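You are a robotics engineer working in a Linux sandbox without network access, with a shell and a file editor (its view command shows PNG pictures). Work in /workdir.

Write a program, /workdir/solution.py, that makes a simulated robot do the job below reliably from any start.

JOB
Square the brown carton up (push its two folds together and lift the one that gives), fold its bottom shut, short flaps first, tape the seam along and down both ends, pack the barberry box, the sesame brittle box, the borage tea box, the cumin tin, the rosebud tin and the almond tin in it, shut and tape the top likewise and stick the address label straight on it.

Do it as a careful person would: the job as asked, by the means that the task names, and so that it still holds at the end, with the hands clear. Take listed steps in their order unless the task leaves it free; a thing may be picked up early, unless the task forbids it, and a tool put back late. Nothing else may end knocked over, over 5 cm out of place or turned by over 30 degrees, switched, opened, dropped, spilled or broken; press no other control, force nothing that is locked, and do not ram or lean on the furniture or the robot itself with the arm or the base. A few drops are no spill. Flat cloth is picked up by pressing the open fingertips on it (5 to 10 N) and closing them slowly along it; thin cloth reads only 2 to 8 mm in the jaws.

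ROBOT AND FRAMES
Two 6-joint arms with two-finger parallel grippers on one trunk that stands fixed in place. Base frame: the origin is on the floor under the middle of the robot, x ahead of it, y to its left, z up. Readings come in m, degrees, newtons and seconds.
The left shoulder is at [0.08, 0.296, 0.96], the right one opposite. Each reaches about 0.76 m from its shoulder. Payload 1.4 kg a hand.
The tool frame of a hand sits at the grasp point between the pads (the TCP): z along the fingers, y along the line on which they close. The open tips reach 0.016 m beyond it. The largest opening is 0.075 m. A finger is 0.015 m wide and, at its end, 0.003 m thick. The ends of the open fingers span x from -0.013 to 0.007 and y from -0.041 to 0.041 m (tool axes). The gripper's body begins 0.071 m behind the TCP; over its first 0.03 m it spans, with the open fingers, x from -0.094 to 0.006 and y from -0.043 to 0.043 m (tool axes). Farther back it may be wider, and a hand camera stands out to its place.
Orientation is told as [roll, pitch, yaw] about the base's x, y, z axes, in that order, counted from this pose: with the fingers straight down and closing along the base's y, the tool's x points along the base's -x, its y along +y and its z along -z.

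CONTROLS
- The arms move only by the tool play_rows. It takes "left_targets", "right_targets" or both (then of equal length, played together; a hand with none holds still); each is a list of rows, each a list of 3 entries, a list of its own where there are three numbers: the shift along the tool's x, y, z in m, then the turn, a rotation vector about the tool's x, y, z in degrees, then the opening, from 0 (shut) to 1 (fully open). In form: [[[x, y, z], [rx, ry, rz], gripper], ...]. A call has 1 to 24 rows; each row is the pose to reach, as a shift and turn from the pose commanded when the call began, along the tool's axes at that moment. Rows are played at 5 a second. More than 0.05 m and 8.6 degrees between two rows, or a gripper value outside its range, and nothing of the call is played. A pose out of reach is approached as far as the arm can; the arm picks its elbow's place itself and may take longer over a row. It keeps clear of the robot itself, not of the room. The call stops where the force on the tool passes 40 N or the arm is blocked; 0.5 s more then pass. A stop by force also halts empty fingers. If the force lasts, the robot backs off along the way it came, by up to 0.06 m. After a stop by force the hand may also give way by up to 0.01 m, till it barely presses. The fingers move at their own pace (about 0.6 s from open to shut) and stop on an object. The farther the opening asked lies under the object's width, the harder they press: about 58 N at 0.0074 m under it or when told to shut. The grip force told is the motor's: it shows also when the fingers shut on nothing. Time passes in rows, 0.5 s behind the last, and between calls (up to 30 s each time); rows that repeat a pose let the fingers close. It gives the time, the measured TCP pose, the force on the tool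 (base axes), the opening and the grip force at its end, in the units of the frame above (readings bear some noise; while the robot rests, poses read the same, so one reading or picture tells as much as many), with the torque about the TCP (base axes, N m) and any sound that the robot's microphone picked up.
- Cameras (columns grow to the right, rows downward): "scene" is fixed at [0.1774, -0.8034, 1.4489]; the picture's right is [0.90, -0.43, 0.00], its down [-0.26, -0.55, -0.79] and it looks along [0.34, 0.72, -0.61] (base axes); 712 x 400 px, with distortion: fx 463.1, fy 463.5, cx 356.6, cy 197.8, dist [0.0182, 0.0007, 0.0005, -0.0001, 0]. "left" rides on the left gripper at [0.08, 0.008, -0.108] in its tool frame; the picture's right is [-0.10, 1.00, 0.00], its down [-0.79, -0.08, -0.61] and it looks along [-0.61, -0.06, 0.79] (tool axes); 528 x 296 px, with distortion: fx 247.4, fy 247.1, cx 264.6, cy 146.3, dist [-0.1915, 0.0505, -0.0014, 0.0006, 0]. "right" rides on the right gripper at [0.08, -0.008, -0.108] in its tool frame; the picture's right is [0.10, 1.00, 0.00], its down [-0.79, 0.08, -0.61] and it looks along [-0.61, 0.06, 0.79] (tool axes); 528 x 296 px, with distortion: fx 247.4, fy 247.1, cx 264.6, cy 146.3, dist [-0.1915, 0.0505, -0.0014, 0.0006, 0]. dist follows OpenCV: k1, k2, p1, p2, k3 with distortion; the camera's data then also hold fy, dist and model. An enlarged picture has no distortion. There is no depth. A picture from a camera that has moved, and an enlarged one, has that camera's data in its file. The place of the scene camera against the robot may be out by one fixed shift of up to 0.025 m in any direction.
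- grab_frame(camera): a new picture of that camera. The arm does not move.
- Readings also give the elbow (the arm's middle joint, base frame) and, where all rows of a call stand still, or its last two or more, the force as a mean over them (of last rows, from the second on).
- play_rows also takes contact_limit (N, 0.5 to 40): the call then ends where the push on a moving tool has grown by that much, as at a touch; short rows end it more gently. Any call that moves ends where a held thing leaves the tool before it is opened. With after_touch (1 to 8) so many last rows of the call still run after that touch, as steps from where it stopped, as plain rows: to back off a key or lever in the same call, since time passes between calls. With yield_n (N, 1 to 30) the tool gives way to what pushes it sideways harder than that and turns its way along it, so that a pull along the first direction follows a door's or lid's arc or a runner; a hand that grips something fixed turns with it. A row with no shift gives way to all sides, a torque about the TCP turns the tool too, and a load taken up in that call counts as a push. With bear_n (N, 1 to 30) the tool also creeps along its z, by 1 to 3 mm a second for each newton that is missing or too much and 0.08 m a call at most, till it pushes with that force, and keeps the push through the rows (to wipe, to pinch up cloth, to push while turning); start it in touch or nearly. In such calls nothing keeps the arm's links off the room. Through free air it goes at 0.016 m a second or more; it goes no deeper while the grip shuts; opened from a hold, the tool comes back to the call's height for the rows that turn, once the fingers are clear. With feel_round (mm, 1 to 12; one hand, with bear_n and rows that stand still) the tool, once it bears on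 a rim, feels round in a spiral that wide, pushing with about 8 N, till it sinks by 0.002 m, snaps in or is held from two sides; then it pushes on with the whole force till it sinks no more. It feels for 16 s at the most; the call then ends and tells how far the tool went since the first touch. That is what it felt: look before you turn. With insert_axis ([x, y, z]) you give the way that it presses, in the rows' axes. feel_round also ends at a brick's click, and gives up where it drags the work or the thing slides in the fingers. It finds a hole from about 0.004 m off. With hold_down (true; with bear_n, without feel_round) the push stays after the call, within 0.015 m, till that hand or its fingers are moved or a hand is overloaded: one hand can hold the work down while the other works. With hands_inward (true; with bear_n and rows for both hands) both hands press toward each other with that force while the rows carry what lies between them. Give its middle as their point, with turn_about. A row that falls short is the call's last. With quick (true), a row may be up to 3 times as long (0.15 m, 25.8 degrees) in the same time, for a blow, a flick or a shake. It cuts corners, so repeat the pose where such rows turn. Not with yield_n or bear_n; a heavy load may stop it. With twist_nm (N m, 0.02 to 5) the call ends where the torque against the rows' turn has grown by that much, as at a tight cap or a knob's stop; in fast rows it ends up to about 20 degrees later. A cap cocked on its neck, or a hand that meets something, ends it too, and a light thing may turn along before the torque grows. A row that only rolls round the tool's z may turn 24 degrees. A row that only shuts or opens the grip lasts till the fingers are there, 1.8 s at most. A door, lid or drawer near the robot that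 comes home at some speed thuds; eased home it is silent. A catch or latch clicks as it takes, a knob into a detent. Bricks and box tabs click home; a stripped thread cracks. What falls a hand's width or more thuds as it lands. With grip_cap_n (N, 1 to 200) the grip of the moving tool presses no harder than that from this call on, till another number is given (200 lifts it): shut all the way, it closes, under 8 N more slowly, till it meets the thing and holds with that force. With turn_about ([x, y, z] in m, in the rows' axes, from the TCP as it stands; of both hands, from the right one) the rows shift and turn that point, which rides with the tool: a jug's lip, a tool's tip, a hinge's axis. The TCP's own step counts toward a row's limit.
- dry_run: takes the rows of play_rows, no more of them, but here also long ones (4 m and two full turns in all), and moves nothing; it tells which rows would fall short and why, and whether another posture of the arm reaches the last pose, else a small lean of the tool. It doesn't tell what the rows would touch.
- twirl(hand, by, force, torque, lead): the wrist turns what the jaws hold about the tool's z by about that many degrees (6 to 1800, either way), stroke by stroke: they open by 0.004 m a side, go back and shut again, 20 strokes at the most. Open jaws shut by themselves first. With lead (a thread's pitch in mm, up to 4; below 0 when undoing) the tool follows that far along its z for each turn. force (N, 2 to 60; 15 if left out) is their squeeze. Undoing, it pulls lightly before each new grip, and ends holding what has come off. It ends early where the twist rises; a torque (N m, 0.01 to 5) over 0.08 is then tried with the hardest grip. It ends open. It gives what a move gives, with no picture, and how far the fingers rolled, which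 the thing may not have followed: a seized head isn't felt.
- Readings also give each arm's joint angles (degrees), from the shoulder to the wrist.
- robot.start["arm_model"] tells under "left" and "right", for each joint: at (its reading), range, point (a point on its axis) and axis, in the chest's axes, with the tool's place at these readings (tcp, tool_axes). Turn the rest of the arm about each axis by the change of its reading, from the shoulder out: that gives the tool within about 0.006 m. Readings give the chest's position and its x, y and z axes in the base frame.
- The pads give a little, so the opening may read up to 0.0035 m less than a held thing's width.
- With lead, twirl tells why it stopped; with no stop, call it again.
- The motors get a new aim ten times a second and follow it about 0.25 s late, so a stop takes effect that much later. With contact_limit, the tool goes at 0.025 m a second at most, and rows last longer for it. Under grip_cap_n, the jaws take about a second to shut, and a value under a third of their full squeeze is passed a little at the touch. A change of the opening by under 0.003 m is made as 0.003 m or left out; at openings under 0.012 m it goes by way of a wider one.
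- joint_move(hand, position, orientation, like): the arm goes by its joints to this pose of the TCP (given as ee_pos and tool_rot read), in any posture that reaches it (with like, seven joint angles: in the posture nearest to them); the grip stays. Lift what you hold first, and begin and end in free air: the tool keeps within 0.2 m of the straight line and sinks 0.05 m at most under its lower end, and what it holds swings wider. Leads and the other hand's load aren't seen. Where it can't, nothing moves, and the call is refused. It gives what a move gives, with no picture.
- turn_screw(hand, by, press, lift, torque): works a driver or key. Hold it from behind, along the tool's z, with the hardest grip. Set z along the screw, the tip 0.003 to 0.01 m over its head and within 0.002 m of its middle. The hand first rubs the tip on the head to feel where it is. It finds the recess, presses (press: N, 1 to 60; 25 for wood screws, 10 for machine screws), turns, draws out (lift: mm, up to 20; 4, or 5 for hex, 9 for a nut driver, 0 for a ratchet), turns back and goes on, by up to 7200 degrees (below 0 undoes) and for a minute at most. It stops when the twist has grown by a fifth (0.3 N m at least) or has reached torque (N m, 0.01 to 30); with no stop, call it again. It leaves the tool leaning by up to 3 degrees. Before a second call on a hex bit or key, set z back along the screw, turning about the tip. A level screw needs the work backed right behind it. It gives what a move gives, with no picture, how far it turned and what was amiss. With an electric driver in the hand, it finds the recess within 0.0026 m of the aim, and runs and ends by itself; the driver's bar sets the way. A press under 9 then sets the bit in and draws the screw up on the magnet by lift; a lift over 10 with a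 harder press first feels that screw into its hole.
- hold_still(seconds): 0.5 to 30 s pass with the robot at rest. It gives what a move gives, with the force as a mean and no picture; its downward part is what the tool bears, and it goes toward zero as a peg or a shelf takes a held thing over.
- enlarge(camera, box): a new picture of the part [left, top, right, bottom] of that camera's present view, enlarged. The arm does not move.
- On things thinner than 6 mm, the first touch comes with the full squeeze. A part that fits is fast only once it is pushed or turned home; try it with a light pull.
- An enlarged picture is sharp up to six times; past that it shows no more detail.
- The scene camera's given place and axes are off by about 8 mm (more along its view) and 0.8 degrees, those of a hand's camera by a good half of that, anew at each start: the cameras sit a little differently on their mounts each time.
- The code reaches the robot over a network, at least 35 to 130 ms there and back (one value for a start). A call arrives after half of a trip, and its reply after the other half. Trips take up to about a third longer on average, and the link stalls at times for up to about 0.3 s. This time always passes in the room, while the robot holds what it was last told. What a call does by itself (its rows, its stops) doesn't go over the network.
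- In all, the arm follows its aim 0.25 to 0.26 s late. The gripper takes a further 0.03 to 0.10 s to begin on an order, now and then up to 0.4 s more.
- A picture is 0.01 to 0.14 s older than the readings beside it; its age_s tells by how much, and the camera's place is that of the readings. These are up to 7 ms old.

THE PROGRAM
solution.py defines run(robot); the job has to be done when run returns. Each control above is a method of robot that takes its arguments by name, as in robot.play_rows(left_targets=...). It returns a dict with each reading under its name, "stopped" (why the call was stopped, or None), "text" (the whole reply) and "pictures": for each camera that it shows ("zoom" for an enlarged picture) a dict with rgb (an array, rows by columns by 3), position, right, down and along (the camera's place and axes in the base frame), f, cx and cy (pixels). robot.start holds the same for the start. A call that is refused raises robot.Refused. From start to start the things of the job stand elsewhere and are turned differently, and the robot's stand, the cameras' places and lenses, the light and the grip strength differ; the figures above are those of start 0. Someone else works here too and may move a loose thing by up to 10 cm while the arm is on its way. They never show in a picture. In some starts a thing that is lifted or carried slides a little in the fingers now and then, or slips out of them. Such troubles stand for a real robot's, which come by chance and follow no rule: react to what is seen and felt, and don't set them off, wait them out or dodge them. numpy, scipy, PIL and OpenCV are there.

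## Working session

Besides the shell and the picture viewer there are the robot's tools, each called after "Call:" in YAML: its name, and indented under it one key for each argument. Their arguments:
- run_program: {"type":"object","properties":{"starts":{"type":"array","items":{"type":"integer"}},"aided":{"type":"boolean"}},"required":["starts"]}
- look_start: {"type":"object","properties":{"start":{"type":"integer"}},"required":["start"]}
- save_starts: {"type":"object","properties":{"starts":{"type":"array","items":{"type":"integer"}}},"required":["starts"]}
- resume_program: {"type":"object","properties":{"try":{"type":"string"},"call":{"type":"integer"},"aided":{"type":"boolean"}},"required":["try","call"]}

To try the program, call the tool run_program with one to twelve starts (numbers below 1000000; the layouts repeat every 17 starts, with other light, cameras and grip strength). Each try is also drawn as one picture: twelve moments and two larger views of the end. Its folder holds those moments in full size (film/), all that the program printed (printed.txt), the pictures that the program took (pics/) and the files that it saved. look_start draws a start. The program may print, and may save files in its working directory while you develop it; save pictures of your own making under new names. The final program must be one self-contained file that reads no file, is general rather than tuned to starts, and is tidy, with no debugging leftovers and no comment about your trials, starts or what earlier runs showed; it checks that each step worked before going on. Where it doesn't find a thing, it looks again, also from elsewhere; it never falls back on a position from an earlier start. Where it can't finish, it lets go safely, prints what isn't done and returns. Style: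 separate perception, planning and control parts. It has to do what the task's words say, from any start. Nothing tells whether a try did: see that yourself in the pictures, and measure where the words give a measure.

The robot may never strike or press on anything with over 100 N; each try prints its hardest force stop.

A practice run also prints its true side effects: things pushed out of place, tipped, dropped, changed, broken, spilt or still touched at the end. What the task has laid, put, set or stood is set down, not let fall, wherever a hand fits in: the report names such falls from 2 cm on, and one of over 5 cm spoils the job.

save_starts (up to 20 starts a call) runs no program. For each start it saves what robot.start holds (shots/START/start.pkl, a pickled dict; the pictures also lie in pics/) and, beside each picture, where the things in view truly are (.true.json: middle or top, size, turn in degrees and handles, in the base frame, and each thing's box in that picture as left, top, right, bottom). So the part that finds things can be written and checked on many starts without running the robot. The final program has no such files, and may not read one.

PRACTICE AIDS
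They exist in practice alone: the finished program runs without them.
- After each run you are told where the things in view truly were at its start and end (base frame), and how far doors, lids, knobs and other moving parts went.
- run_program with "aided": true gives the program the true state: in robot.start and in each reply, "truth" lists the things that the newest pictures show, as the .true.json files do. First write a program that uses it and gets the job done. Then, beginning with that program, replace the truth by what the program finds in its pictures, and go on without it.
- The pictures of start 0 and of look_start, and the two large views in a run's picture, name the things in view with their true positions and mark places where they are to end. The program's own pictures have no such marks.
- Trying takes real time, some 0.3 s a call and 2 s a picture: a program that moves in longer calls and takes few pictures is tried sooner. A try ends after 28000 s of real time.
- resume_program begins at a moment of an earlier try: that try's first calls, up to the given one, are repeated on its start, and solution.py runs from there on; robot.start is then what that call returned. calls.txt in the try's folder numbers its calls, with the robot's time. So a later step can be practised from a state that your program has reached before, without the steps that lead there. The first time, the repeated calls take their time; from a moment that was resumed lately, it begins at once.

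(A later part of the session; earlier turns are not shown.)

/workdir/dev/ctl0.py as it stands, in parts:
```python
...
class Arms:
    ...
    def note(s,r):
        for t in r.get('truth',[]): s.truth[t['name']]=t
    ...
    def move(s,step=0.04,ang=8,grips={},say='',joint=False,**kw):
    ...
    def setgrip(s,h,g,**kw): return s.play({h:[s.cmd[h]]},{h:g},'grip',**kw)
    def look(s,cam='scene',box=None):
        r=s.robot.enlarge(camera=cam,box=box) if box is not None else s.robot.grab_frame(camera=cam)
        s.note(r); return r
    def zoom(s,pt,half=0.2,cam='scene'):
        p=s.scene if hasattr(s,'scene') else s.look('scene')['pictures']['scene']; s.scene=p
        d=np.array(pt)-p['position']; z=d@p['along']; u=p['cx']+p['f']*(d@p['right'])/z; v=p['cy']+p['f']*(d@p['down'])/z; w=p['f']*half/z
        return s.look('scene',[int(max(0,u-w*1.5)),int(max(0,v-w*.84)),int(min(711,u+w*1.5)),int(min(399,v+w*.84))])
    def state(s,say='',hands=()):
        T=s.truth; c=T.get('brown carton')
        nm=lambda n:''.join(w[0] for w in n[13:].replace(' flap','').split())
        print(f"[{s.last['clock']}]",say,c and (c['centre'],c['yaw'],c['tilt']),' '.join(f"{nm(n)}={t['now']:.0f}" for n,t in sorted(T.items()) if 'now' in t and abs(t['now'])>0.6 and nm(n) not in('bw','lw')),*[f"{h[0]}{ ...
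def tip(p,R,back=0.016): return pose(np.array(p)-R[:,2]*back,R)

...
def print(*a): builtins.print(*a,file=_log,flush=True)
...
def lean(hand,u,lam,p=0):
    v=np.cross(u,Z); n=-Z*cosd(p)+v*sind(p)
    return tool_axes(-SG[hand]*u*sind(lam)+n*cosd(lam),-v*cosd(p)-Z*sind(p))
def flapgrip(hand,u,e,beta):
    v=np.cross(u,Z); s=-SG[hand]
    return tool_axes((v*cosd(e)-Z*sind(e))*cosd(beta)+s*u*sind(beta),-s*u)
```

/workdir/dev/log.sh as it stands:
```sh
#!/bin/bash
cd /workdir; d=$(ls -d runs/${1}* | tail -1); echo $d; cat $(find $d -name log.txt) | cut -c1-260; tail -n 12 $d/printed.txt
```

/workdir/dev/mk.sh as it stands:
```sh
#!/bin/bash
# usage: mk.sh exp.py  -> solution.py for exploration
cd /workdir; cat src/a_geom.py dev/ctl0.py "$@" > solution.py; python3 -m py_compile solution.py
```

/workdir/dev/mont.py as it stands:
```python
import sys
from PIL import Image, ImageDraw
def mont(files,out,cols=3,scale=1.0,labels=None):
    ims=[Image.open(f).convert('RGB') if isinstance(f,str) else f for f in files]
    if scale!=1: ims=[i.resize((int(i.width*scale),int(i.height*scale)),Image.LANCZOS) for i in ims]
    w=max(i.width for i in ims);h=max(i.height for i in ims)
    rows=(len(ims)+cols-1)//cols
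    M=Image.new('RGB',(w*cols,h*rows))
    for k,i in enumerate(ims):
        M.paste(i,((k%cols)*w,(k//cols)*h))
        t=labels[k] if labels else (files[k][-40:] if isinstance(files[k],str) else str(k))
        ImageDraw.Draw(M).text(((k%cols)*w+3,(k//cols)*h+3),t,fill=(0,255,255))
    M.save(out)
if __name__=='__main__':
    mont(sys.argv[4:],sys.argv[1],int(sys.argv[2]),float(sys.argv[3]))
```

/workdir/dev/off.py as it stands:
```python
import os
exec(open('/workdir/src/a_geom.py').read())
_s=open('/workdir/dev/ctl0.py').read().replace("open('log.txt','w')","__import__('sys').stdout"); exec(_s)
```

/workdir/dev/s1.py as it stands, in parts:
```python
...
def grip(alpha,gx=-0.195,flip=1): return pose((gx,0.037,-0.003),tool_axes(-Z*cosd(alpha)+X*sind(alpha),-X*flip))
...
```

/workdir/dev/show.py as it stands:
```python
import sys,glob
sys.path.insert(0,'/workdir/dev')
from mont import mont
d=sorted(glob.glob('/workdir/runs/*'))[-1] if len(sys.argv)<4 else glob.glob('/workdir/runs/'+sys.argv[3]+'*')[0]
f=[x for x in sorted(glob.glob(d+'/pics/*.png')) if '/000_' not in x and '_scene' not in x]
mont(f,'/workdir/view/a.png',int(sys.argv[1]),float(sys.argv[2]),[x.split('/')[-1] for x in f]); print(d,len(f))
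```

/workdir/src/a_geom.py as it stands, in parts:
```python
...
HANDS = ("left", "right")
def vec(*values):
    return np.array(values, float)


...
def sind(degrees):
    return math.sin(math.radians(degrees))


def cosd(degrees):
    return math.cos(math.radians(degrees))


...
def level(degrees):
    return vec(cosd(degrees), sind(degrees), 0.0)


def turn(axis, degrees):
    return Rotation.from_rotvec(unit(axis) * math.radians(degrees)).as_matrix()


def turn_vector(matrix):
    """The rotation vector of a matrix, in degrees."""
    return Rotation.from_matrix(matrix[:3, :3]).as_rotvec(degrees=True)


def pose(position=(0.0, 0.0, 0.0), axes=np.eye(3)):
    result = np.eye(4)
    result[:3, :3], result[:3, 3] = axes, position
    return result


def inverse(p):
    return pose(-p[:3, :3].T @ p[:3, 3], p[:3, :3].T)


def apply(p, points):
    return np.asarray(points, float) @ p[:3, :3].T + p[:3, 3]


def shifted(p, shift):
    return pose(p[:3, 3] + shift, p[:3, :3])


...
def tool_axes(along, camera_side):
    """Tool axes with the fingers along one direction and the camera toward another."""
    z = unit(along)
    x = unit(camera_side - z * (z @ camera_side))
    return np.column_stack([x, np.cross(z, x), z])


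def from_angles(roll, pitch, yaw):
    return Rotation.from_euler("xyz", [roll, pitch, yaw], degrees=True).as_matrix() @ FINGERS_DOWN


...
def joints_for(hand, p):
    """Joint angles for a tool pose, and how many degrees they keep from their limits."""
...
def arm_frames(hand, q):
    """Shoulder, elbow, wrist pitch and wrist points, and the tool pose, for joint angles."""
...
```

View /workdir/view/a.png

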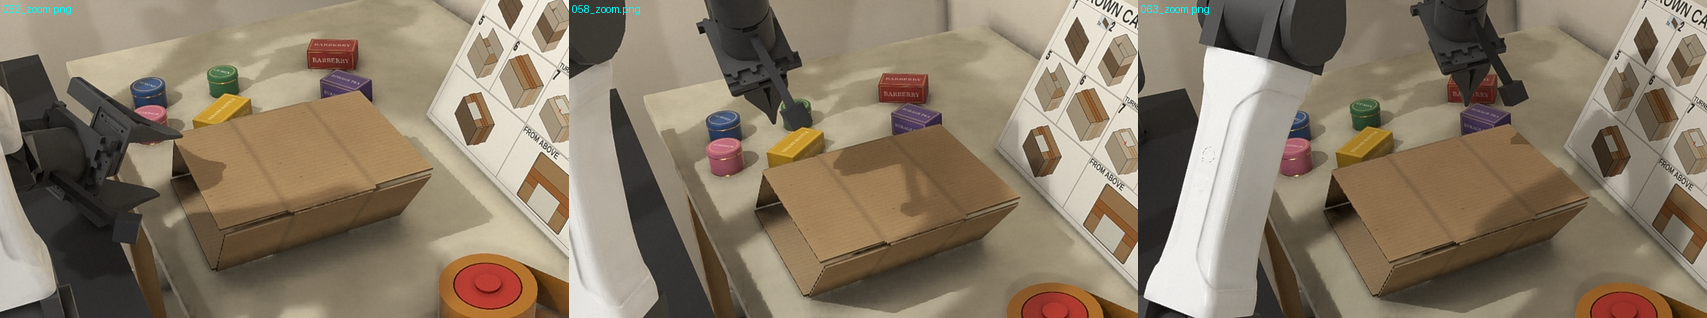

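```bash
cd /workdir; cat > dev/e4.py <<'E'
def run(robot):
    A=Arms(robot); rng=np.random.default_rng(1); out=[]
    A.move(left=pose((0.3,0.45,1.0),from_angles(0,0,0)),right=pose((0.33,-0.12,1.02),from_angles(0,-30,20)),joint=True)
    h='right'; inv=inverse(A.cmd[h]); n=0
    while n<260:
        tilt=rng.uniform(0,75); hd=rng.uniform(-30,100); z=level(hd)*sind(tilt)-Z*cosd(tilt)
        R=turn(z,rng.uniform(-100,100))@tool_axes(z,-level(hd)*cosd(tilt)-Z*sind(tilt))
        T=pose((rng.uniform(0.15,0.33),rng.uniform(-0.35,0.1),0.76),R)
        way=[shifted(T,Z*0.25),T]
        if min(joints_for(h,shifted(T,Z*d))[1] for d in(0.25,0.15,0.1))<3: continue
        r=robot.dry_run(right_targets=[[[float(x) for x in (inv@t)[:3,3]],[float(x) for x in turn_vector(inv@t)],1.0] for t in way])
        out.append((T,r['text'])); n+=1
        if n<4: print(r['text'],[k for k in r])
    pickle.dump(out,open('dry.pkl','wb'))
E
dev/mk.sh dev/e4.py
```

```text
(no output)
```

Call:
run_program:
  starts: [13]

```text
start 13: the program ran to its end; ended at 27 s after 261 calls; force stops 0; side effects: none; picture: runs/017_start13/film.png
truly, at the start (base frame, m): brown carton middle [0.398, 0.084, 0.742], turned -90.0 degrees; barberry box middle [0.627, 0.404, 0.758], turned -34.0 degrees; brown carton inside top [0.353, 0.084, 0.818], turned -90.0 degrees; sesame brittle box middle [0.387, 0.292, 0.755], turned 38.0 degrees; borage tea box middle [0.587, 0.266, 0.76], turned -62.0 degrees; cumin tin middle [0.424, 0.397, 0.759], turned -56.0 degrees; rosebud tin middle [0.282, 0.316, 0.76], turned 137.0 degrees; almond tin middle [0.305, 0.409, 0.76], turned -60.0 degrees; address label middle [0.558, -0.449, 0.815], turned -81.0 degrees; brown carton back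 bottom flap middle [0.308, -0.065, 0.751], turned to 0.0 degrees (shut 90.0, open 0.0); brown carton right bottom flap middle [0.311, -0.1, 0.744], turned to -0.0 degrees (shut 90.0, open 0.0); brown carton front bottom flap middle [0.309, 0.085, 0.742], turned to 0.0 degrees (shut 90.0, open 0.0); brown carton left bottom flap middle [0.313, 0.12, 0.748], turned to 0.0 degrees (shut 90.0, open 0.0); brown carton back wall middle [0.397, -0.066, 0.751], turned to 178.0 degrees (shut 90.0, open 0.0); brown carton right wall middle [0.396, -0.101, 0.744], turned to 2.0 degrees (shut 90.0, open 0.0); brown carton left wall middle [0.398, 0.119, 0.748], turned to 2.0 degrees (shut 90.0, open 0.0)
truly, at the end (base frame, m): brown carton middle [0.398, 0.084, 0.742], turned -90.0 degrees; barberry box middle [0.627, 0.404, 0.758], turned -34.0 degrees; brown carton inside top [0.353, 0.084, 0.818], turned -90.0 degrees; sesame brittle box middle [0.387, 0.292, 0.755], turned 38.0 degrees; borage tea box middle [0.587, 0.266, 0.76], turned -62.0 degrees; cumin tin middle [0.424, 0.397, 0.759], turned -56.0 degrees; rosebud tin middle [0.282, 0.316, 0.76], turned 137.0 degrees; almond tin middle [0.305, 0.409, 0.76], turned -60.0 degrees; address label middle [0.558, -0.449, 0.815], turned -81.0 degrees; brown carton back bottom flap middle [0.308, -0.065, 0.751], turned to 0.0 degrees (shut 90.0, open 0.0); brown carton right bottom flap middle [0.311, -0.1, 0.744], turned to -0.0 degrees (shut 90.0, open 0.0); brown carton back wall middle [0.397, -0.066, 0.751], turned to 178.0 degrees (shut 90.0, open 0.0); brown carton right wall middle [0.396, -0.101, 0.744], turned to 2.0 degrees (shut 90.0, open 0.0); brown carton back top flap middle [0.485, -0.066, 0.751], turned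 to 0.0 degrees (shut 90.0, open 0.0); brown carton right top flap middle [0.481, -0.102, 0.744], turned to -0.0 degrees (shut 90.0, open 0.0); brown carton front bottom flap middle [0.309, 0.085, 0.742], turned to 0.0 degrees (shut 90.0, open 0.0)
truly, parts that move: brown carton back bottom flap turns from 90 (shut) to 0 (open) degrees: 0 at the start, 0 to 0 on the way, 0 at the end; brown carton right bottom flap turns from 90 (shut) to 0 (open) degrees: -0 at the start, -0 to -0 on the way, -0 at the end; brown carton front bottom flap turns from 90 (shut) to 0 (open) degrees: 0 at the start, 0 to 0 on the way, 0 at the end; brown carton left bottom flap turns from 90 (shut) to 0 (open) degrees: 0 at the start, 0 to 0 on the way, 0 at the end; brown carton back wall turns from 90 (shut) to 0 (open) degrees: 178 at the start, 178 to 178 on the way, 178 at the end; brown carton right wall turns from 90 (shut) to 0 (open) degrees: 2 at the start, 2 to 2 on the way, 2 at the end; brown carton left wall turns from 90 (shut) to 0 (open) degrees: 2 at the start, 2 to 2 on the way, 2 at the end; brown carton back top flap turns from 90 (shut) to 0 (open) degrees: 0 at the start, 0 to 0 on the way, 0 at the end
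```

```bash
cd /workdir; dev/log.sh; python3 - <<'E'
import pickle,glob,re,collections
d=pickle.load(open(sorted(glob.glob('runs/*/dry.pkl'))[-1],'rb'))
print(collections.Counter(re.sub(r'[-\d.]+','#',t)[:170] for T,t in d).most_common(8))
E
```

```text
runs/017_start13
right hand would fall short: row 2 (row 2: the arm would meet the robot's body; short by 0.184 m and 0.0 degrees; no clear posture reaches the last pose from here) ['stopped', 'text', 'right hand would fall short', 'pictures']
every row is in reach ['stopped', 'text', 'every row is in reach', 'pictures']
right hand would fall short: row 2 (row 2: the arm would meet the robot's body; short by 0.138 m and 0.0 degrees; no clear posture reaches the last pose from here) ['stopped', 'text', 'right hand would fall short', 'pictures']
[('every row is in reach', 93), ("right hand would fall short: row # (row #: the arm would meet the robot's body; short by # m and # degrees; no clear posture reaches the last pose from here)", 80), ("right hand would fall short: row # (row #: the arm would meet the robot's body; short by # m and # degrees; no clear posture reaches the last pose from here; it does with", 80), ('right hand would fall short: row # (row #: joint # at its end (# is at the shoulder); short by # m and # degrees; no clear posture reaches the last pose from here; it doe', 4), ("right hand would fall short: row # (row #: the arm would meet the robot's body; short by # m and # degrees; another posture of the arm reaches the last pose)", 2), ("right hand would fall short: row #, # (row #: the arm would meet the robot's body; short by # m and # degrees; no clear posture reaches the last pose from here)", 1)]
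```

```bash
cd /workdir; cat > dev/fitb.py <<'E'
exec(open('/workdir/dev/off.py').read())
import pickle,glob,re
d=pickle.load(open('runs/017_start13/dry.pkl','rb'))
B=[];OK=[]
for T,t in d:
    if t.startswith('every'): OK.append(T)
    elif 'body' in t and 'row 2 (' in t and 'row 1' not in t:
        B.append(shifted(T,Z*float(re.search(r'short by ([\d.]+)',t).group(1))))
print(len(B),len(OK))
def hull():
    P=[]
    def box(x,y,z): P.extend([(a,b,c) for a in np.linspace(*x,5) for b in np.linspace(*y,5) for c in np.linspace(*z,3)])
    box((-0.013,0.007),(-0.041,0.041),(0.0,0.016))
    box((-0.094,0.006),(-0.043,0.043),(-0.101,-0.071))
    return np.array(P)
H=hull()
def parts(T):
    q=joints_for('right',T)[0]; J=arm_frames('right',q)[0]
    seg=lambda a,b,n=6:np.linspace(a,b,n)
    return [apply(T,H),apply(T,[(0.08,-0.008,-0.108)]),seg(J[3],apply(T,(-0.044,0,-0.10))),seg(J[2],J[3]),seg(J[1],J[2])]
def sd(P,x,z,y):
    q=np.stack([P[:,0]-x,P[:,2]-z,np.abs(P[:,1])-y],1)
    return (np.linalg.norm(np.maximum(q,0),axis=1)+np.minimum(q.max(1),0)).min()
PB=[parts(T) for T in B]; PO=[parts(T) for T in OK]
def clear(P,p): return np.array([sd(a,p[0],p[1],p[2])-r for a,r in zip(P,[0,*p[3:]])])
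def res(p): return np.r_[[clear(P,p).min() for P in PB],[min(0,clear(P,p).min()) for P in PO]]
s=optimize.least_squares(res,[0.14,0.92,0.4,0.02,0.035,0.035,0.035],loss='soft_l1',f_scale=0.003)
print(s.x,np.percentile(s.fun[:len(B)],[0,5,25,50,75,95,100]),s.fun[len(B):].min(),np.bincount([clear(P,s.x).argmin() for P in PB]))
for i in np.argsort(-np.abs(s.fun[:len(B)]))[:10]: print(B[i][:3,3],B[i][:3,2],clear(PB[i],s.x))
E
python3 dev/fitb.py
```

```text
162 93
[ 0.1813  0.8629  0.3846  0.0062 -0.0206 -0.0131  0.0029] [-0.018  -0.0122 -0.0046 -0.0006  0.0078  0.0751  0.1226] -0.00777334864399288 [109  53]
[ 0.2273 -0.2449  1.003 ] [ 0.511   0.5195 -0.6848] [0.1226 0.1578 0.2567 0.2928 0.2891]
[ 0.173  -0.2499  0.991 ] [ 0.5241  0.1737 -0.8338] [0.1091 0.1682 0.2563 0.3043 0.2427]
[ 0.195  -0.3048  0.993 ] [ 0.549   0.2015 -0.8112] [0.1055 0.1665 0.2555 0.302  0.2681]
[ 0.2666 -0.2305  0.965 ] [ 0.8835 -0.1618 -0.4396] [0.0975 0.1135 0.187  0.2082 0.2534]
[ 0.2596 -0.2562  0.949 ] [ 0.5915  0.2303 -0.7727] [0.0937 0.1197 0.2139 0.2506 0.2871]
[ 0.2397 -0.3334  0.958 ] [ 0.5612  0.1924 -0.805 ] [0.0914 0.1307 0.2236 0.266  0.3029]
[ 0.246 -0.279  0.96 ] [ 0.6212  0.0423 -0.7825] [0.09   0.1309 0.2241 0.266  0.2699]
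[ 0.1903 -0.2985  0.971 ] [ 0.4108  0.4096 -0.8146] [0.0805 0.1532 0.2328 0.2795 0.2614]
[ 0.189  -0.2035  0.979 ] [ 0.69   -0.107  -0.7159] [0.0759 0.1758 0.2174 0.2576 0.3156]
[ 0.2157 -0.1482  0.932 ] [ 0.1306  0.6821 -0.7195] [0.0616 0.0975 0.1926 0.2288 0.2753]
```

```bash
cd /workdir; cat >> dev/fitb.py <<'E'
print('----')
def cyl(P,r,z):
    q=np.stack([np.hypot(P[:,0]-0.06,P[:,1]+0.3)-r,P[:,2]-z],1)
    return (np.linalg.norm(np.maximum(q,0),axis=1)+np.minimum(q.max(1),0)).min()
def clear2(P,p):
    rs=[0,p[2],p[3],0.03,0.03]
    return np.array([sd(a,p[0],p[1],0.45)-r for a,r in zip(P,rs)]+[cyl(a,p[4],p[5])-r for a,r in zip(P[:3],rs)])
def res(p): return np.r_[[clear2(P,p).min() for P in PB],[min(0,clear2(P,p).min()) for P in PO]]
s=optimize.least_squares(res,[0.17,0.88,0.02,0.03,0.06,1.0],loss='cauchy',f_scale=0.003)
print(s.x,np.percentile(s.fun[:len(B)],[0,5,25,50,75,95,100]),s.fun[len(B):].min(),np.bincount([clear2(P,s.x).argmin() for P in PB]))
for i in np.argsort(-np.abs(s.fun[:len(B)]))[:14]: print(B[i][:3,3],joints_for('right',B[i])[0].round(),clear2(PB[i],s.x).round(3))
T=pose((0.2348,-0.0317,0.896),flapgrip('right',level(87),28,30)); print(clear2(parts(T),s.x))
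E
python3 dev/fitb.py | sed -n '/----/,$p'
```

```text
----
[ 0.1735  0.8591  0.0101 -1.2824  0.0641  1.0265] [-0.0188 -0.0091 -0.0025  0.0009  0.006   0.0252  0.0351] -0.007813452897012177 [81 59  0  0  0  4 18]
[0.2407 0.071  0.855 ] [ 73.  17. 123.   9.  -9. -73.] [0.035 0.128 1.365 0.109 0.173 0.259 0.283 1.557]
[ 0.2417 -0.0694  0.826 ] [ 60.  10. 132.  33.   0. -93.] [0.034 0.148 1.353 0.105 0.177 0.171 0.244 1.491]
[0.23  0.08  0.851] [ 66.  13. 132.  -2.  15. -85.] [0.028 0.135 1.364 0.103 0.161 0.256 0.307 1.534]
[0.2511 0.     0.826 ] [ 59.  11. 135.  10.  11. -82.] [0.027 0.14  1.359 0.1   0.164 0.212 0.259 1.507]
[ 0.2422 -0.2469  0.848 ] [ 39. -33. 165.  21. -16. -41.] [0.027 0.06  1.369 0.109 0.175 0.042 0.049 1.352]
[ 0.2418 -0.2061  0.835 ] [ 30. -28. 163.  22.  12. -83.] [0.027 0.094 1.362 0.106 0.174 0.062 0.126 1.359]
[ 0.237  -0.1888  0.841 ] [ 36. -27. 160.  27.  10. -99.] [0.027 0.124 1.363 0.111 0.181 0.061 0.151 1.363]
[ 0.2548 -0.0692  0.819 ] [ 58.  14. 129.  32.  -0. -87.] [0.027 0.151 1.354 0.101 0.172 0.184 0.243 1.504]
[ 0.235 -0.196  0.836] [ 48. -11. 152.  23. -18. -14.] [0.025 0.052 1.37  0.109 0.179 0.091 0.031 1.409]
[ 0.2264 -0.1093  0.856 ] [  44.  -24.  161.   15.   22. -106.] [0.025 0.133 1.369 0.11  0.175 0.082 0.184 1.378]
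[0.2461 0.0389 0.849 ] [ 73.  19. 121.  12. -25. -13.] [0.024 0.041 1.372 0.109 0.174 0.265 0.191 1.564]
[ 0.2478 -0.0689  0.816 ] [ 59.  17. 125.  31.  -4. -47.] [0.024 0.1   1.358 0.1   0.17  0.183 0.178 1.523]
[0.2735 0.0394 0.831 ] [ 68.  28. 107.  31. -10. -64.] [0.023 0.144 1.363 0.103 0.173 0.27  0.288 1.595]
[ 0.2328 -0.1001  0.857 ] [ 64. -14. 153.  13.  -9. -67.] [0.023 0.11  1.37  0.116 0.181 0.113 0.144 1.415]
[0.0264 0.0599 1.3703 0.085  0.1293 0.1669 0.1191 1.4507]
```

```bash
cd /workdir; cat > dev/fitb2.py <<'E'
exec(open('/workdir/dev/fitb.py').read().split('def hull')[0])
B=np.array(B); OK=np.array(OK)
def sph(p):
    S=[(-0.003,0.036,0.01,0.008),tuple(p[4:8]),tuple(p[8:12]),tuple(p[12:16])]
    S=S+[(a,-b,c,r) for a,b,c,r in S]+[(0.08,-0.008,-0.108,p[16]),(-0.044,0,-0.167,p[17])]
    return np.array(S)
def clear(T,p):
    S=sph(p); P=np.einsum('nij,kj->nki',T[:,:3,:3],S[:,:3])+T[:,None,:3,3]
    f=lambda q:np.linalg.norm(np.maximum(q,0),axis=-1)+np.minimum(q.max(-1),0)
    a=f(np.stack([P[...,0]-p[0],P[...,2]-p[1]],-1)); b=f(np.stack([np.hypot(P[...,0]-0.06,P[...,1]+0.3)-p[2],P[...,2]-p[3]],-1))
    return np.minimum(a,b)-S[:,3]
p0=np.array([0.17,0.87,0.06,1.02, -0.02,0.05,-0.04,0.015, -0.08,0.04,-0.085,0.02, -0.01,0.04,-0.085,0.02, 0.02,0.035])
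best=None; rng=np.random.default_rng(0)
def res(p): return np.r_[clear(B,p).min(1),np.minimum(0,clear(OK,p).min(1)),(p-p0)*0.05]
for k in range(30):
    s=optimize.least_squares(res,p0+rng.normal(0,0.012,len(p0)),loss='cauchy',f_scale=0.003)
    if best is None or s.cost<best.cost: best=s
s=best; print(s.x[:4]); print(sph(s.x)); print(np.percentile(s.fun[:len(B)],[0,5,25,50,75,95,100]),np.bincount(clear(B,s.x).argmin(1)))
T=pose((0.2348,-0.0317,0.896),flapgrip('right',level(87),28,30)); print(clear(T[None],s.x))
E
python3 dev/fitb2.py; python3 dev/mont.py view/a.png 3 0.9 shots/{1,3,5,7,9,12}/pics/000_scene.png
```

```text
162 93
[0.1723 0.8604 0.0628 1.0275]
[[-0.003   0.036   0.01    0.008 ]
 [-0.0032  0.0386 -0.0135  0.0039]
 [-0.0715  0.0283 -0.0662  0.0287]
 [-0.0184  0.0314 -0.046   0.0284]
 [-0.003  -0.036   0.01    0.008 ]
 [-0.0032 -0.0386 -0.0135  0.0039]
 [-0.0715 -0.0283 -0.0662  0.0287]
 [-0.0184 -0.0314 -0.046   0.0284]
 [ 0.08   -0.008  -0.108   0.009 ]
 [-0.044   0.     -0.167   0.0095]]
[-0.0165 -0.0064 -0.0019 -0.      0.0023  0.0093  0.022 ] [29  6 11 20  9  1  0  5 80  1]
[[0.0443 0.0294 0.0257 0.0028 0.0993 0.0984 0.0756 0.0643 0.0599 0.1043]]
```

View /workdir/view/a.png

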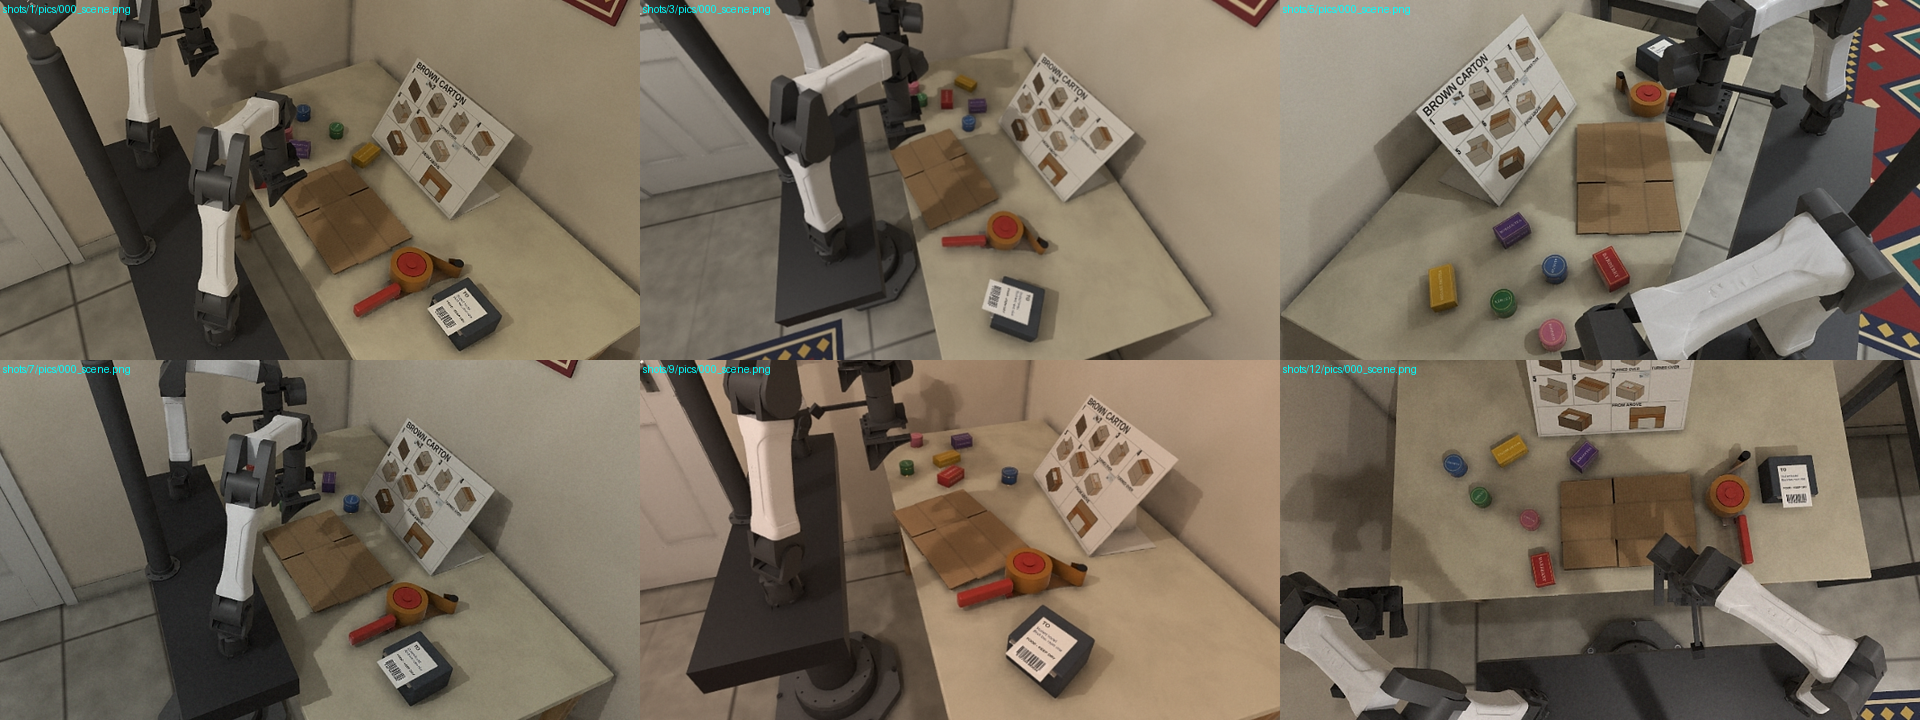

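```bash
cd /workdir
cat > dev/e3.py <<'E'
def run(robot):
    A=Arms(robot); A.look('scene'); A.state('start',HANDS)
    c0=np.array(A.truth['brown carton']['centre']); u=level(A.truth['brown carton']['yaw']+180); v=np.cross(u,Z); c0[2]=0.742
    th=A.truth['brown carton right wall']['now']; edge=c0-u*0.15*cosd(th)+Z*(0.15*sind(th)+0.004)-v*0.125
    G=lambda e:flapgrip('right',u,e,30)
    R=G(28); g=edge+v*0.035-Z*0.012
    A.move(right=pose(g-v*0.04+Z*0.08,R),joint=True,grips={'right':1.0})
    A.move(right=[pose(g-v*0.04+Z*0.012,R),pose(g-v*0.01,R),pose(g,R)],step=0.02); A.state('in',['right'])
    A.zoom(c0+Z*0.07,0.25)
    A.move(right=[pose(g,R)]*2+[pose(g+Z*0.02,R)]*3,grips={'right':0.0},grip_cap_n=25); A.setgrip('right',0); A.state('grip',['right']); print(A.last['right_grip_width'],A.last['right_grip_force'])
    hinge=lambda p,e:pose(p,G(e))
    for p,e in((g+Z*0.08,60),(g+Z*0.13,85),(g+Z*0.135+v*0.05,92),(g+Z*0.135+v*0.1,92),(g+Z*0.12+v*0.14,90)):
        A.move(right=hinge(p,e),step=0.015,ang=5); A.state(e,['right'])
        if e in(85,90): A.zoom(c0+Z*0.12,0.25)
E
dev/mk.sh dev/e3.py; tail -2 runs/016_start13/calls.txt
```

```text
50 68.6 s play_rows
51 68.7 s enlarge
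```

Call:
resume_program:
  try: "016_start13"
  call: 51
  aided: true

```text
start 13: the program ran to its end; ended at 84 s after 14 calls; force stops 0; side effects: pc carton back bottom is still touched; picture: runs/018_start13/film.png
truly, at the start (base frame, m): brown carton middle [0.398, 0.084, 0.742], turned -90.0 degrees; barberry box middle [0.627, 0.404, 0.758], turned -34.0 degrees; brown carton inside top [0.353, 0.084, 0.818], turned -90.0 degrees; sesame brittle box middle [0.387, 0.292, 0.755], turned 38.0 degrees; borage tea box middle [0.587, 0.266, 0.76], turned -62.0 degrees; cumin tin middle [0.424, 0.397, 0.759], turned -56.0 degrees; rosebud tin middle [0.282, 0.316, 0.76], turned 137.0 degrees; almond tin middle [0.305, 0.409, 0.76], turned -60.0 degrees; address label middle [0.558, -0.449, 0.815], turned -81.0 degrees; brown carton back bottom flap middle [0.308, -0.065, 0.751], turned to 0.0 degrees (shut 90.0, open 0.0); brown carton right bottom flap middle [0.311, -0.1, 0.744], turned to -0.0 degrees (shut 90.0, open 0.0); brown carton front bottom flap middle [0.309, 0.085, 0.742], turned to 0.0 degrees (shut 90.0, open 0.0); brown carton left bottom flap middle [0.313, 0.12, 0.748], turned to 0.0 degrees (shut 90.0, open 0.0); brown carton back wall middle [0.397, -0.066, 0.751], turned to 178.0 degrees (shut 90.0, open 0.0); brown carton right wall middle [0.396, -0.101, 0.744], turned to 2.0 degrees (shut 90.0, open 0.0); brown carton left wall middle [0.398, 0.119, 0.748], turned to 2.0 degrees (shut 90.0, open 0.0)
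truly, at the end (base frame, m): brown carton middle [0.328, 0.067, 0.869], turned -90.0 degrees; barberry box middle [0.627, 0.404, 0.758], turned -34.0 degrees; brown carton inside top [0.406, 0.068, 0.912], turned -90.0 degrees; sesame brittle box middle [0.387, 0.292, 0.755], turned 38.0 degrees; borage tea box middle [0.587, 0.266, 0.76], turned -62.0 degrees; cumin tin middle [0.424, 0.397, 0.759], turned -56.0 degrees; rosebud tin middle [0.282, 0.316, 0.76], turned 137.0 degrees; almond tin middle [0.305, 0.409, 0.76], turned -60.0 degrees; address label middle [0.558, -0.449, 0.815], turned -81.0 degrees; brown carton back bottom flap middle [0.451, -0.022, 0.958], turned to 2.8 degrees (shut 90.0, open 0.0); brown carton right bottom flap middle [0.39, -0.088, 0.957], turned to 0.0 degrees (shut 90.0, open 0.0); brown carton back wall middle [0.451, -0.024, 0.869], turned to 127.6 degrees (shut 90.0, open 0.0); brown carton right wall middle [0.388, -0.09, 0.872], turned to 52.4 degrees (shut 90.0, open 0.0); brown carton front bottom flap middle [0.331, 0.069, 0.958], turned to 1.0 degrees (shut 90.0, open 0.0); brown carton left bottom flap middle [0.393, 0.135, 0.951], turned to -0.0 degrees (shut 90.0, open 0.0); brown carton back top flap middle [0.448, -0.026, 0.78], turned to 1.2 degrees (shut 90.0, open 0.0)
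truly, parts that move: brown carton back bottom flap turns from 90 (shut) to 0 (open) degrees: 0 at the start, -10.3 to 2.8 on the way, 2.8 at the end; brown carton right bottom flap turns from 90 (shut) to 0 (open) degrees: -0 at the start, -0 to -0 on the way, 0 at the end; brown carton front bottom flap turns from 90 (shut) to 0 (open) degrees: 0 at the start, 0 to 1 on the way, 1 at the end; brown carton left bottom flap turns from 90 (shut) to 0 (open) degrees: 0 at the start, 0 to 0 on the way, -0 at the end; brown carton back wall turns from 90 (shut) to 0 (open) degrees: 178 at the start, 127.1 to 178 on the way, 127.6 at the end; brown carton right wall turns from 90 (shut) to 0 (open) degrees: 2 at the start, 2 to 52.9 on the way, 52.4 at the end; brown carton left wall turns from 90 (shut) to 0 (open) degrees: 2 at the start, 2 to 52.9 on the way, 37.4 at the end; brown carton back top flap turns from 90 (shut) to 0 (open) degrees: 0.1 at the start, 0.1 to 1.2 on the way, 1.2 at the end
```

```bash
cd /workdir; dev/log.sh; python3 dev/show.py 3 0.8
```

```text
runs/018_start13
[68.7] start ([0.409, 0.065, 0.742], -90.0, 0) lt=1 rw=50 l[0.3021 0.3003 0.981 ] F[ 1.  -0.3  0.1] r[ 0.4436 -0.0081  0.9605] F[-4.1 -2.1 -1.9]
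[72.7]  r [ 0.2796 -0.0305  0.8699] err[-39.4   0.5  20.7] 0.4d F[-0.3 -1.6  1.9] w0.075  right hand out of reach, approached as far as the arm can: row 4 (row 4: the arm would meet the robot's body; short by 0.009 m and 0.0 degrees)
[72.7] in ([0.409, 0.065, 0.742], -90.0, 0) fb=1 lt=1 rw=50 r[ 0.2796 -0.0305  0.8699] F[-0.3 -1.6  1.9]
[76.3] grip ([0.411, 0.065, 0.747], -90.0, 3) bb=-5 fb=1 lt=1 rw=50 r[ 0.319  -0.033   0.8679] F[-1.  -0.2 -0.7]
0.0143 3.3
[78.3] 60 ([0.366, 0.117, 0.825], -94.0, 43) bb=-10 fb=1 lt=1 rw=18 r[ 0.3264 -0.0289  0.9367] F[-2.  -2.4 -1.7]
[79.9] 85 ([0.277, 0.115, 0.863], -92.0, 76) bb=-4 fb=1 lt=1 rw=27 r[ 0.3246 -0.0269  0.9838] F[-4.  -3.3 -2.9]
[81.4] 92 ([0.282, 0.096, 0.869], -91.0, 86) bb=-2 fb=1 lt=1 rw=37 r[ 0.3715 -0.0296  0.9849] F[-3.6 -0.9 -2.3]
[82.8] 92 ([0.301, 0.072, 0.871], -91.0, 89) fb=1 lt=1 rw=49 r[ 0.4177 -0.0304  0.9843] F[-7.4 -3.5 -5.1]
[84.0] 90 ([0.328, 0.067, 0.869], -90.0, 91) bb=3 bt=1 fb=1 lt=1 rw=52 r[ 0.4534 -0.0283  0.976 ] F[-7.  -3.5 -1.4]
/workdir/runs/018_start13 4
```

View /workdir/view/a.png

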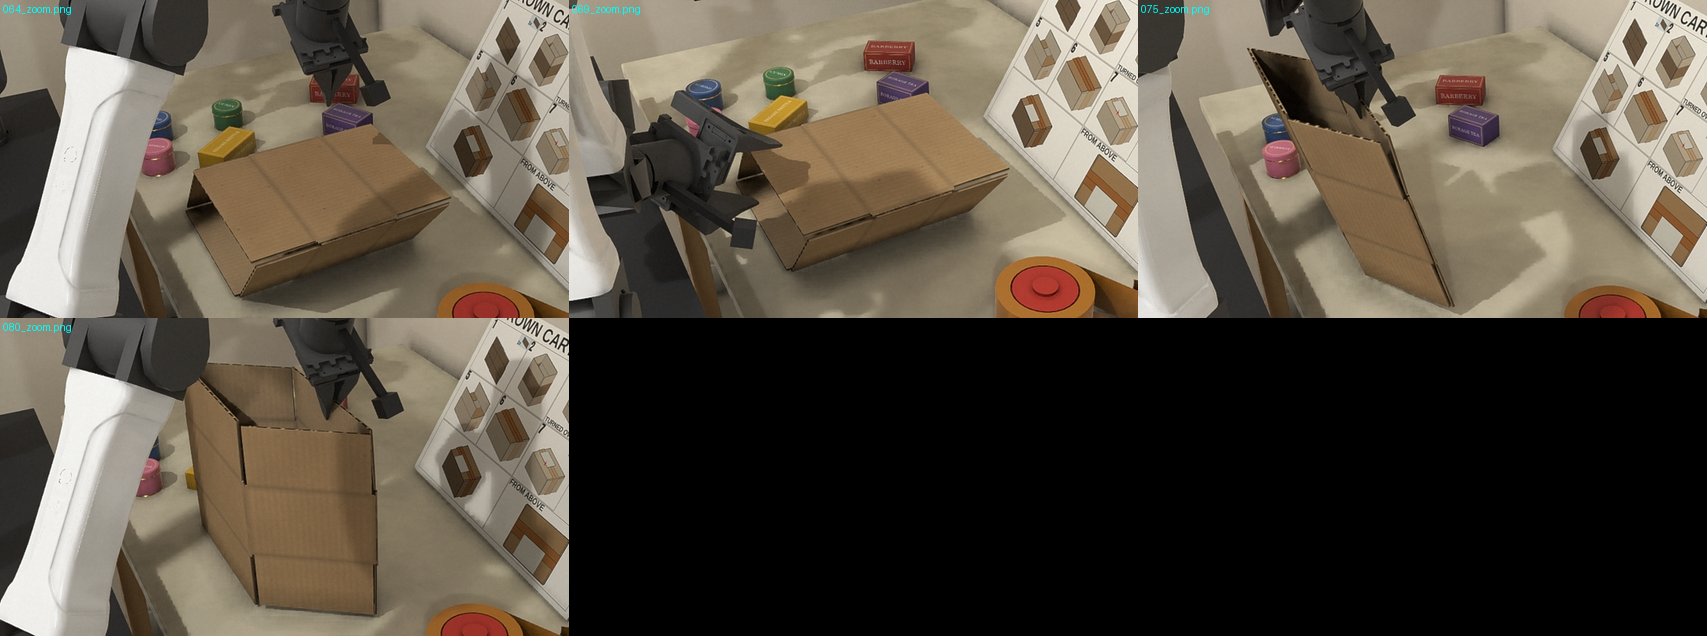

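```bash
cd /workdir
tail -n 2 runs/018_start13/calls.txt; cat > dev/e3.py <<'E'
def run(robot):
    A=Arms(robot); A.look('scene'); A.state('start',HANDS); A.grip['right']=0.0
    u=Y; v=X; hinge=vec(0.376,0.086,0.915)
    R=lean('left',u,20)
    A.move(left=tip(hinge+u*0.09+Z*0.12,R),joint=True,grips={'left':0})
    A.move(left=tip(hinge+u*0.085+Z*0.045+v*0.01,R))
    P=lambda a,r=0.05:hinge-u*r*sind(a)+Z*r*cosd(a)+(u*cosd(a)+Z*sind(a))*0.005
    for aa in((0,),(10,20),(30,40),(50,60),(70,80),(90,100),(110,120),(130,)):
        A.move(left=[tip(P(a),R) for a in aa],step=0.008); A.state(aa,['left'])
        if aa[0] in(30,110): A.zoom(hinge,0.2)
    A.move(left=tip(P(90)+Z*0.1+u*0.03,R),step=0.01); A.state('up',['left'])
    A.zoom(hinge,0.2)
    A.last=robot.hold_still(seconds=5); A.note(A.last); A.state('5s')
E
dev/mk.sh dev/e3.py
```

```text
64 84.0 s play_rows
65 84.1 s enlarge
```

Call:
resume_program:
  try: "018_start13"
  call: 65
  aided: true

```text
start 13: the program ran to its end; ended at 108 s after 17 calls; force stops 0; side effects: pc carton back bottom is still touched; picture: runs/019_start13/film.png
truly, at the start (base frame, m): brown carton middle [0.398, 0.084, 0.742], turned -90.0 degrees; barberry box middle [0.627, 0.404, 0.758], turned -34.0 degrees; brown carton inside top [0.353, 0.084, 0.818], turned -90.0 degrees; sesame brittle box middle [0.387, 0.292, 0.755], turned 38.0 degrees; borage tea box middle [0.587, 0.266, 0.76], turned -62.0 degrees; cumin tin middle [0.424, 0.397, 0.759], turned -56.0 degrees; rosebud tin middle [0.282, 0.316, 0.76], turned 137.0 degrees; almond tin middle [0.305, 0.409, 0.76], turned -60.0 degrees; address label middle [0.558, -0.449, 0.815], turned -81.0 degrees; brown carton back bottom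 flap middle [0.308, -0.065, 0.751], turned to 0.0 degrees (shut 90.0, open 0.0); brown carton right bottom flap middle [0.311, -0.1, 0.744], turned to -0.0 degrees (shut 90.0, open 0.0); brown carton front bottom flap middle [0.309, 0.085, 0.742], turned to 0.0 degrees (shut 90.0, open 0.0); brown carton left bottom flap middle [0.313, 0.12, 0.748], turned to 0.0 degrees (shut 90.0, open 0.0); brown carton back wall middle [0.397, -0.066, 0.751], turned to 178.0 degrees (shut 90.0, open 0.0); brown carton right wall middle [0.396, -0.101, 0.744], turned to 2.0 degrees (shut 90.0, open 0.0); brown carton left wall middle [0.398, 0.119, 0.748], turned to 2.0 degrees (shut 90.0, open 0.0)
truly, at the end (base frame, m): brown carton middle [0.306, -0.013, 0.866], turned -91.0 degrees; barberry box middle [0.627, 0.404, 0.758], turned -34.0 degrees; brown carton inside top [0.383, -0.015, 0.911], turned -91.0 degrees; sesame brittle box middle [0.387, 0.292, 0.755], turned 38.0 degrees; borage tea box middle [0.587, 0.266, 0.76], turned -62.0 degrees; cumin tin middle [0.424, 0.397, 0.759], turned -56.0 degrees; rosebud tin middle [0.282, 0.316, 0.76], turned 137.0 degrees; almond tin middle [0.305, 0.409, 0.76], turned -60.0 degrees; address label middle [0.558, -0.449, 0.815], turned -81.0 degrees; brown carton back bottom flap middle [0.457, -0.036, 0.955], turned to 1.9 degrees (shut 90.0, open 0.0); brown carton left bottom flap middle [0.385, 0.087, 0.951], turned to 1.1 degrees (shut 90.0, open 0.0); brown carton back wall middle [0.458, -0.036, 0.866], turned to 97.2 degrees (shut 90.0, open 0.0); brown carton front bottom flap middle [0.307, -0.013, 0.955], turned to 1.0 degrees (shut 90.0, open 0.0); brown carton right bottom flap middle [0.379, -0.136, 0.951],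 turned to 0.0 degrees (shut 90.0, open 0.0); brown carton right wall middle [0.379, -0.136, 0.866], turned to 82.8 degrees (shut 90.0, open 0.0); brown carton left wall middle [0.385, 0.087, 0.866], turned to 82.8 degrees (shut 90.0, open 0.0)
truly, parts that move: brown carton back bottom flap turns from 90 (shut) to 0 (open) degrees: 0 at the start, -10.3 to 2.8 on the way, 1.9 at the end; brown carton right bottom flap turns from 90 (shut) to 0 (open) degrees: -0 at the start, -0 to -0 on the way, 0 at the end; brown carton front bottom flap turns from 90 (shut) to 0 (open) degrees: 0 at the start, 0 to 1 on the way, 1 at the end; brown carton left bottom flap turns from 90 (shut) to 0 (open) degrees: 0 at the start, 0 to 8.7 on the way, 1.1 at the end; brown carton back wall turns from 90 (shut) to 0 (open) degrees: 178 at the start, 74.1 to 178 on the way, 97.2 at the end; brown carton right wall turns from 90 (shut) to 0 (open) degrees: 2 at the start, 2 to 105.9 on the way, 82.8 at the end; brown carton left wall turns from 90 (shut) to 0 (open) degrees: 2 at the start, 2 to 105.9 on the way, 82.8 at the end; brown carton back top flap turns from 90 (shut) to 0 (open) degrees: 0.1 at the start, 0.1 to 1.2 on the way, 1.2 at the end
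```

```bash
cd /workdir; dev/log.sh; python3 dev/show.py 3 0.8
```

```text
runs/019_start13
[84.1] start ([0.328, 0.067, 0.869], -90.0, 91) bb=3 bt=1 fb=1 rw=52 l[0.3019 0.3002 0.981 ] F[ 0.9 -0.4  0. ] r[ 0.4535 -0.0281  0.9762] F[-4.3 -1.3 -0.1]
  !! margin left -2.2783288609695234 [array([-10.,  22.,  64.,  90., -20., -10.])]
[85.7]  l [0.3697 0.1989 1.0417] err[-6.3 17.4 -8.3] 3.4d F[ 3.6 -0.7  0.8] w0.0  left hand out of reach, approached as far as the arm can: row 4 (row 4: joint 4 at its end (1 is at the shoulder); short by 0.02 m and 3.0 degrees)
[89.5] (0,) ([0.298, -0.014, 0.87], -90.0, 91) bb=2 bt=1 fb=1 lb=3 rw=86 l[0.3714 0.1016 0.9776] F[-3.8  3.6 -2.3]
[90.9] (10, 20) ([0.299, -0.039, 0.869], -89.0, 90) bb=2 bt=1 fb=1 lb=5 rw=95 l[0.3705 0.0861 0.9775] F[-5.6  5.3 -2. ]
[92.3] (30, 40) ([0.303, -0.058, 0.868], -89.0, 90) bb=1 bt=1 fb=1 lb=6 rw=102 l[0.3695 0.0748 0.9712] F[-1.5  3.   0.4]
[93.9] (50, 60) ([0.306, -0.068, 0.868], -90.0, 90) bb=1 bt=1 fb=1 lb=6 lt=-1 rw=104 l[0.3694 0.0656 0.9634] F[-0.9  3.9  1.8]
[95.3] (70, 80) ([0.306, -0.072, 0.866], -91.0, 90) bt=1 fb=1 lb=7 lt=-1 rw=105 l[0.3687 0.0606 0.9534] F[-0.8  6.2  5. ]
[96.7] (90, 100) ([0.307, -0.073, 0.866], -91.0, 90) bt=1 fb=1 lb=9 lt=-1 rw=105 l[0.3684 0.0601 0.9428] F[-1.7  5.2  7.7]
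[98.1] (110, 120) ([0.309, -0.075, 0.866], -91.0, 90) bt=1 fb=1 lb=9 lt=-1 rw=105 l[0.3728 0.0592 0.9362] F[-0.7  6.1 14.6]
[99.2] (130,) ([0.31, -0.077, 0.866], -91.0, 90) bt=1 fb=1 lb=9 lt=-1 rw=106 l[0.3762 0.0592 0.9339] F[-2.1  6.9 13.6]
[102.6] up ([0.306, -0.014, 0.866], -91.0, 90) bb=2 bt=1 fb=1 lb=1 lt=-1 rw=83 l[0.3738 0.0705 1.0322] F[-6.5  2.1 -4.7]
[108.3] 5s ([0.306, -0.013, 0.866], -91.0, 90) bb=2 bt=1 fb=1 lb=1 lt=-1 rw=83
/workdir/runs/019_start13 4
```

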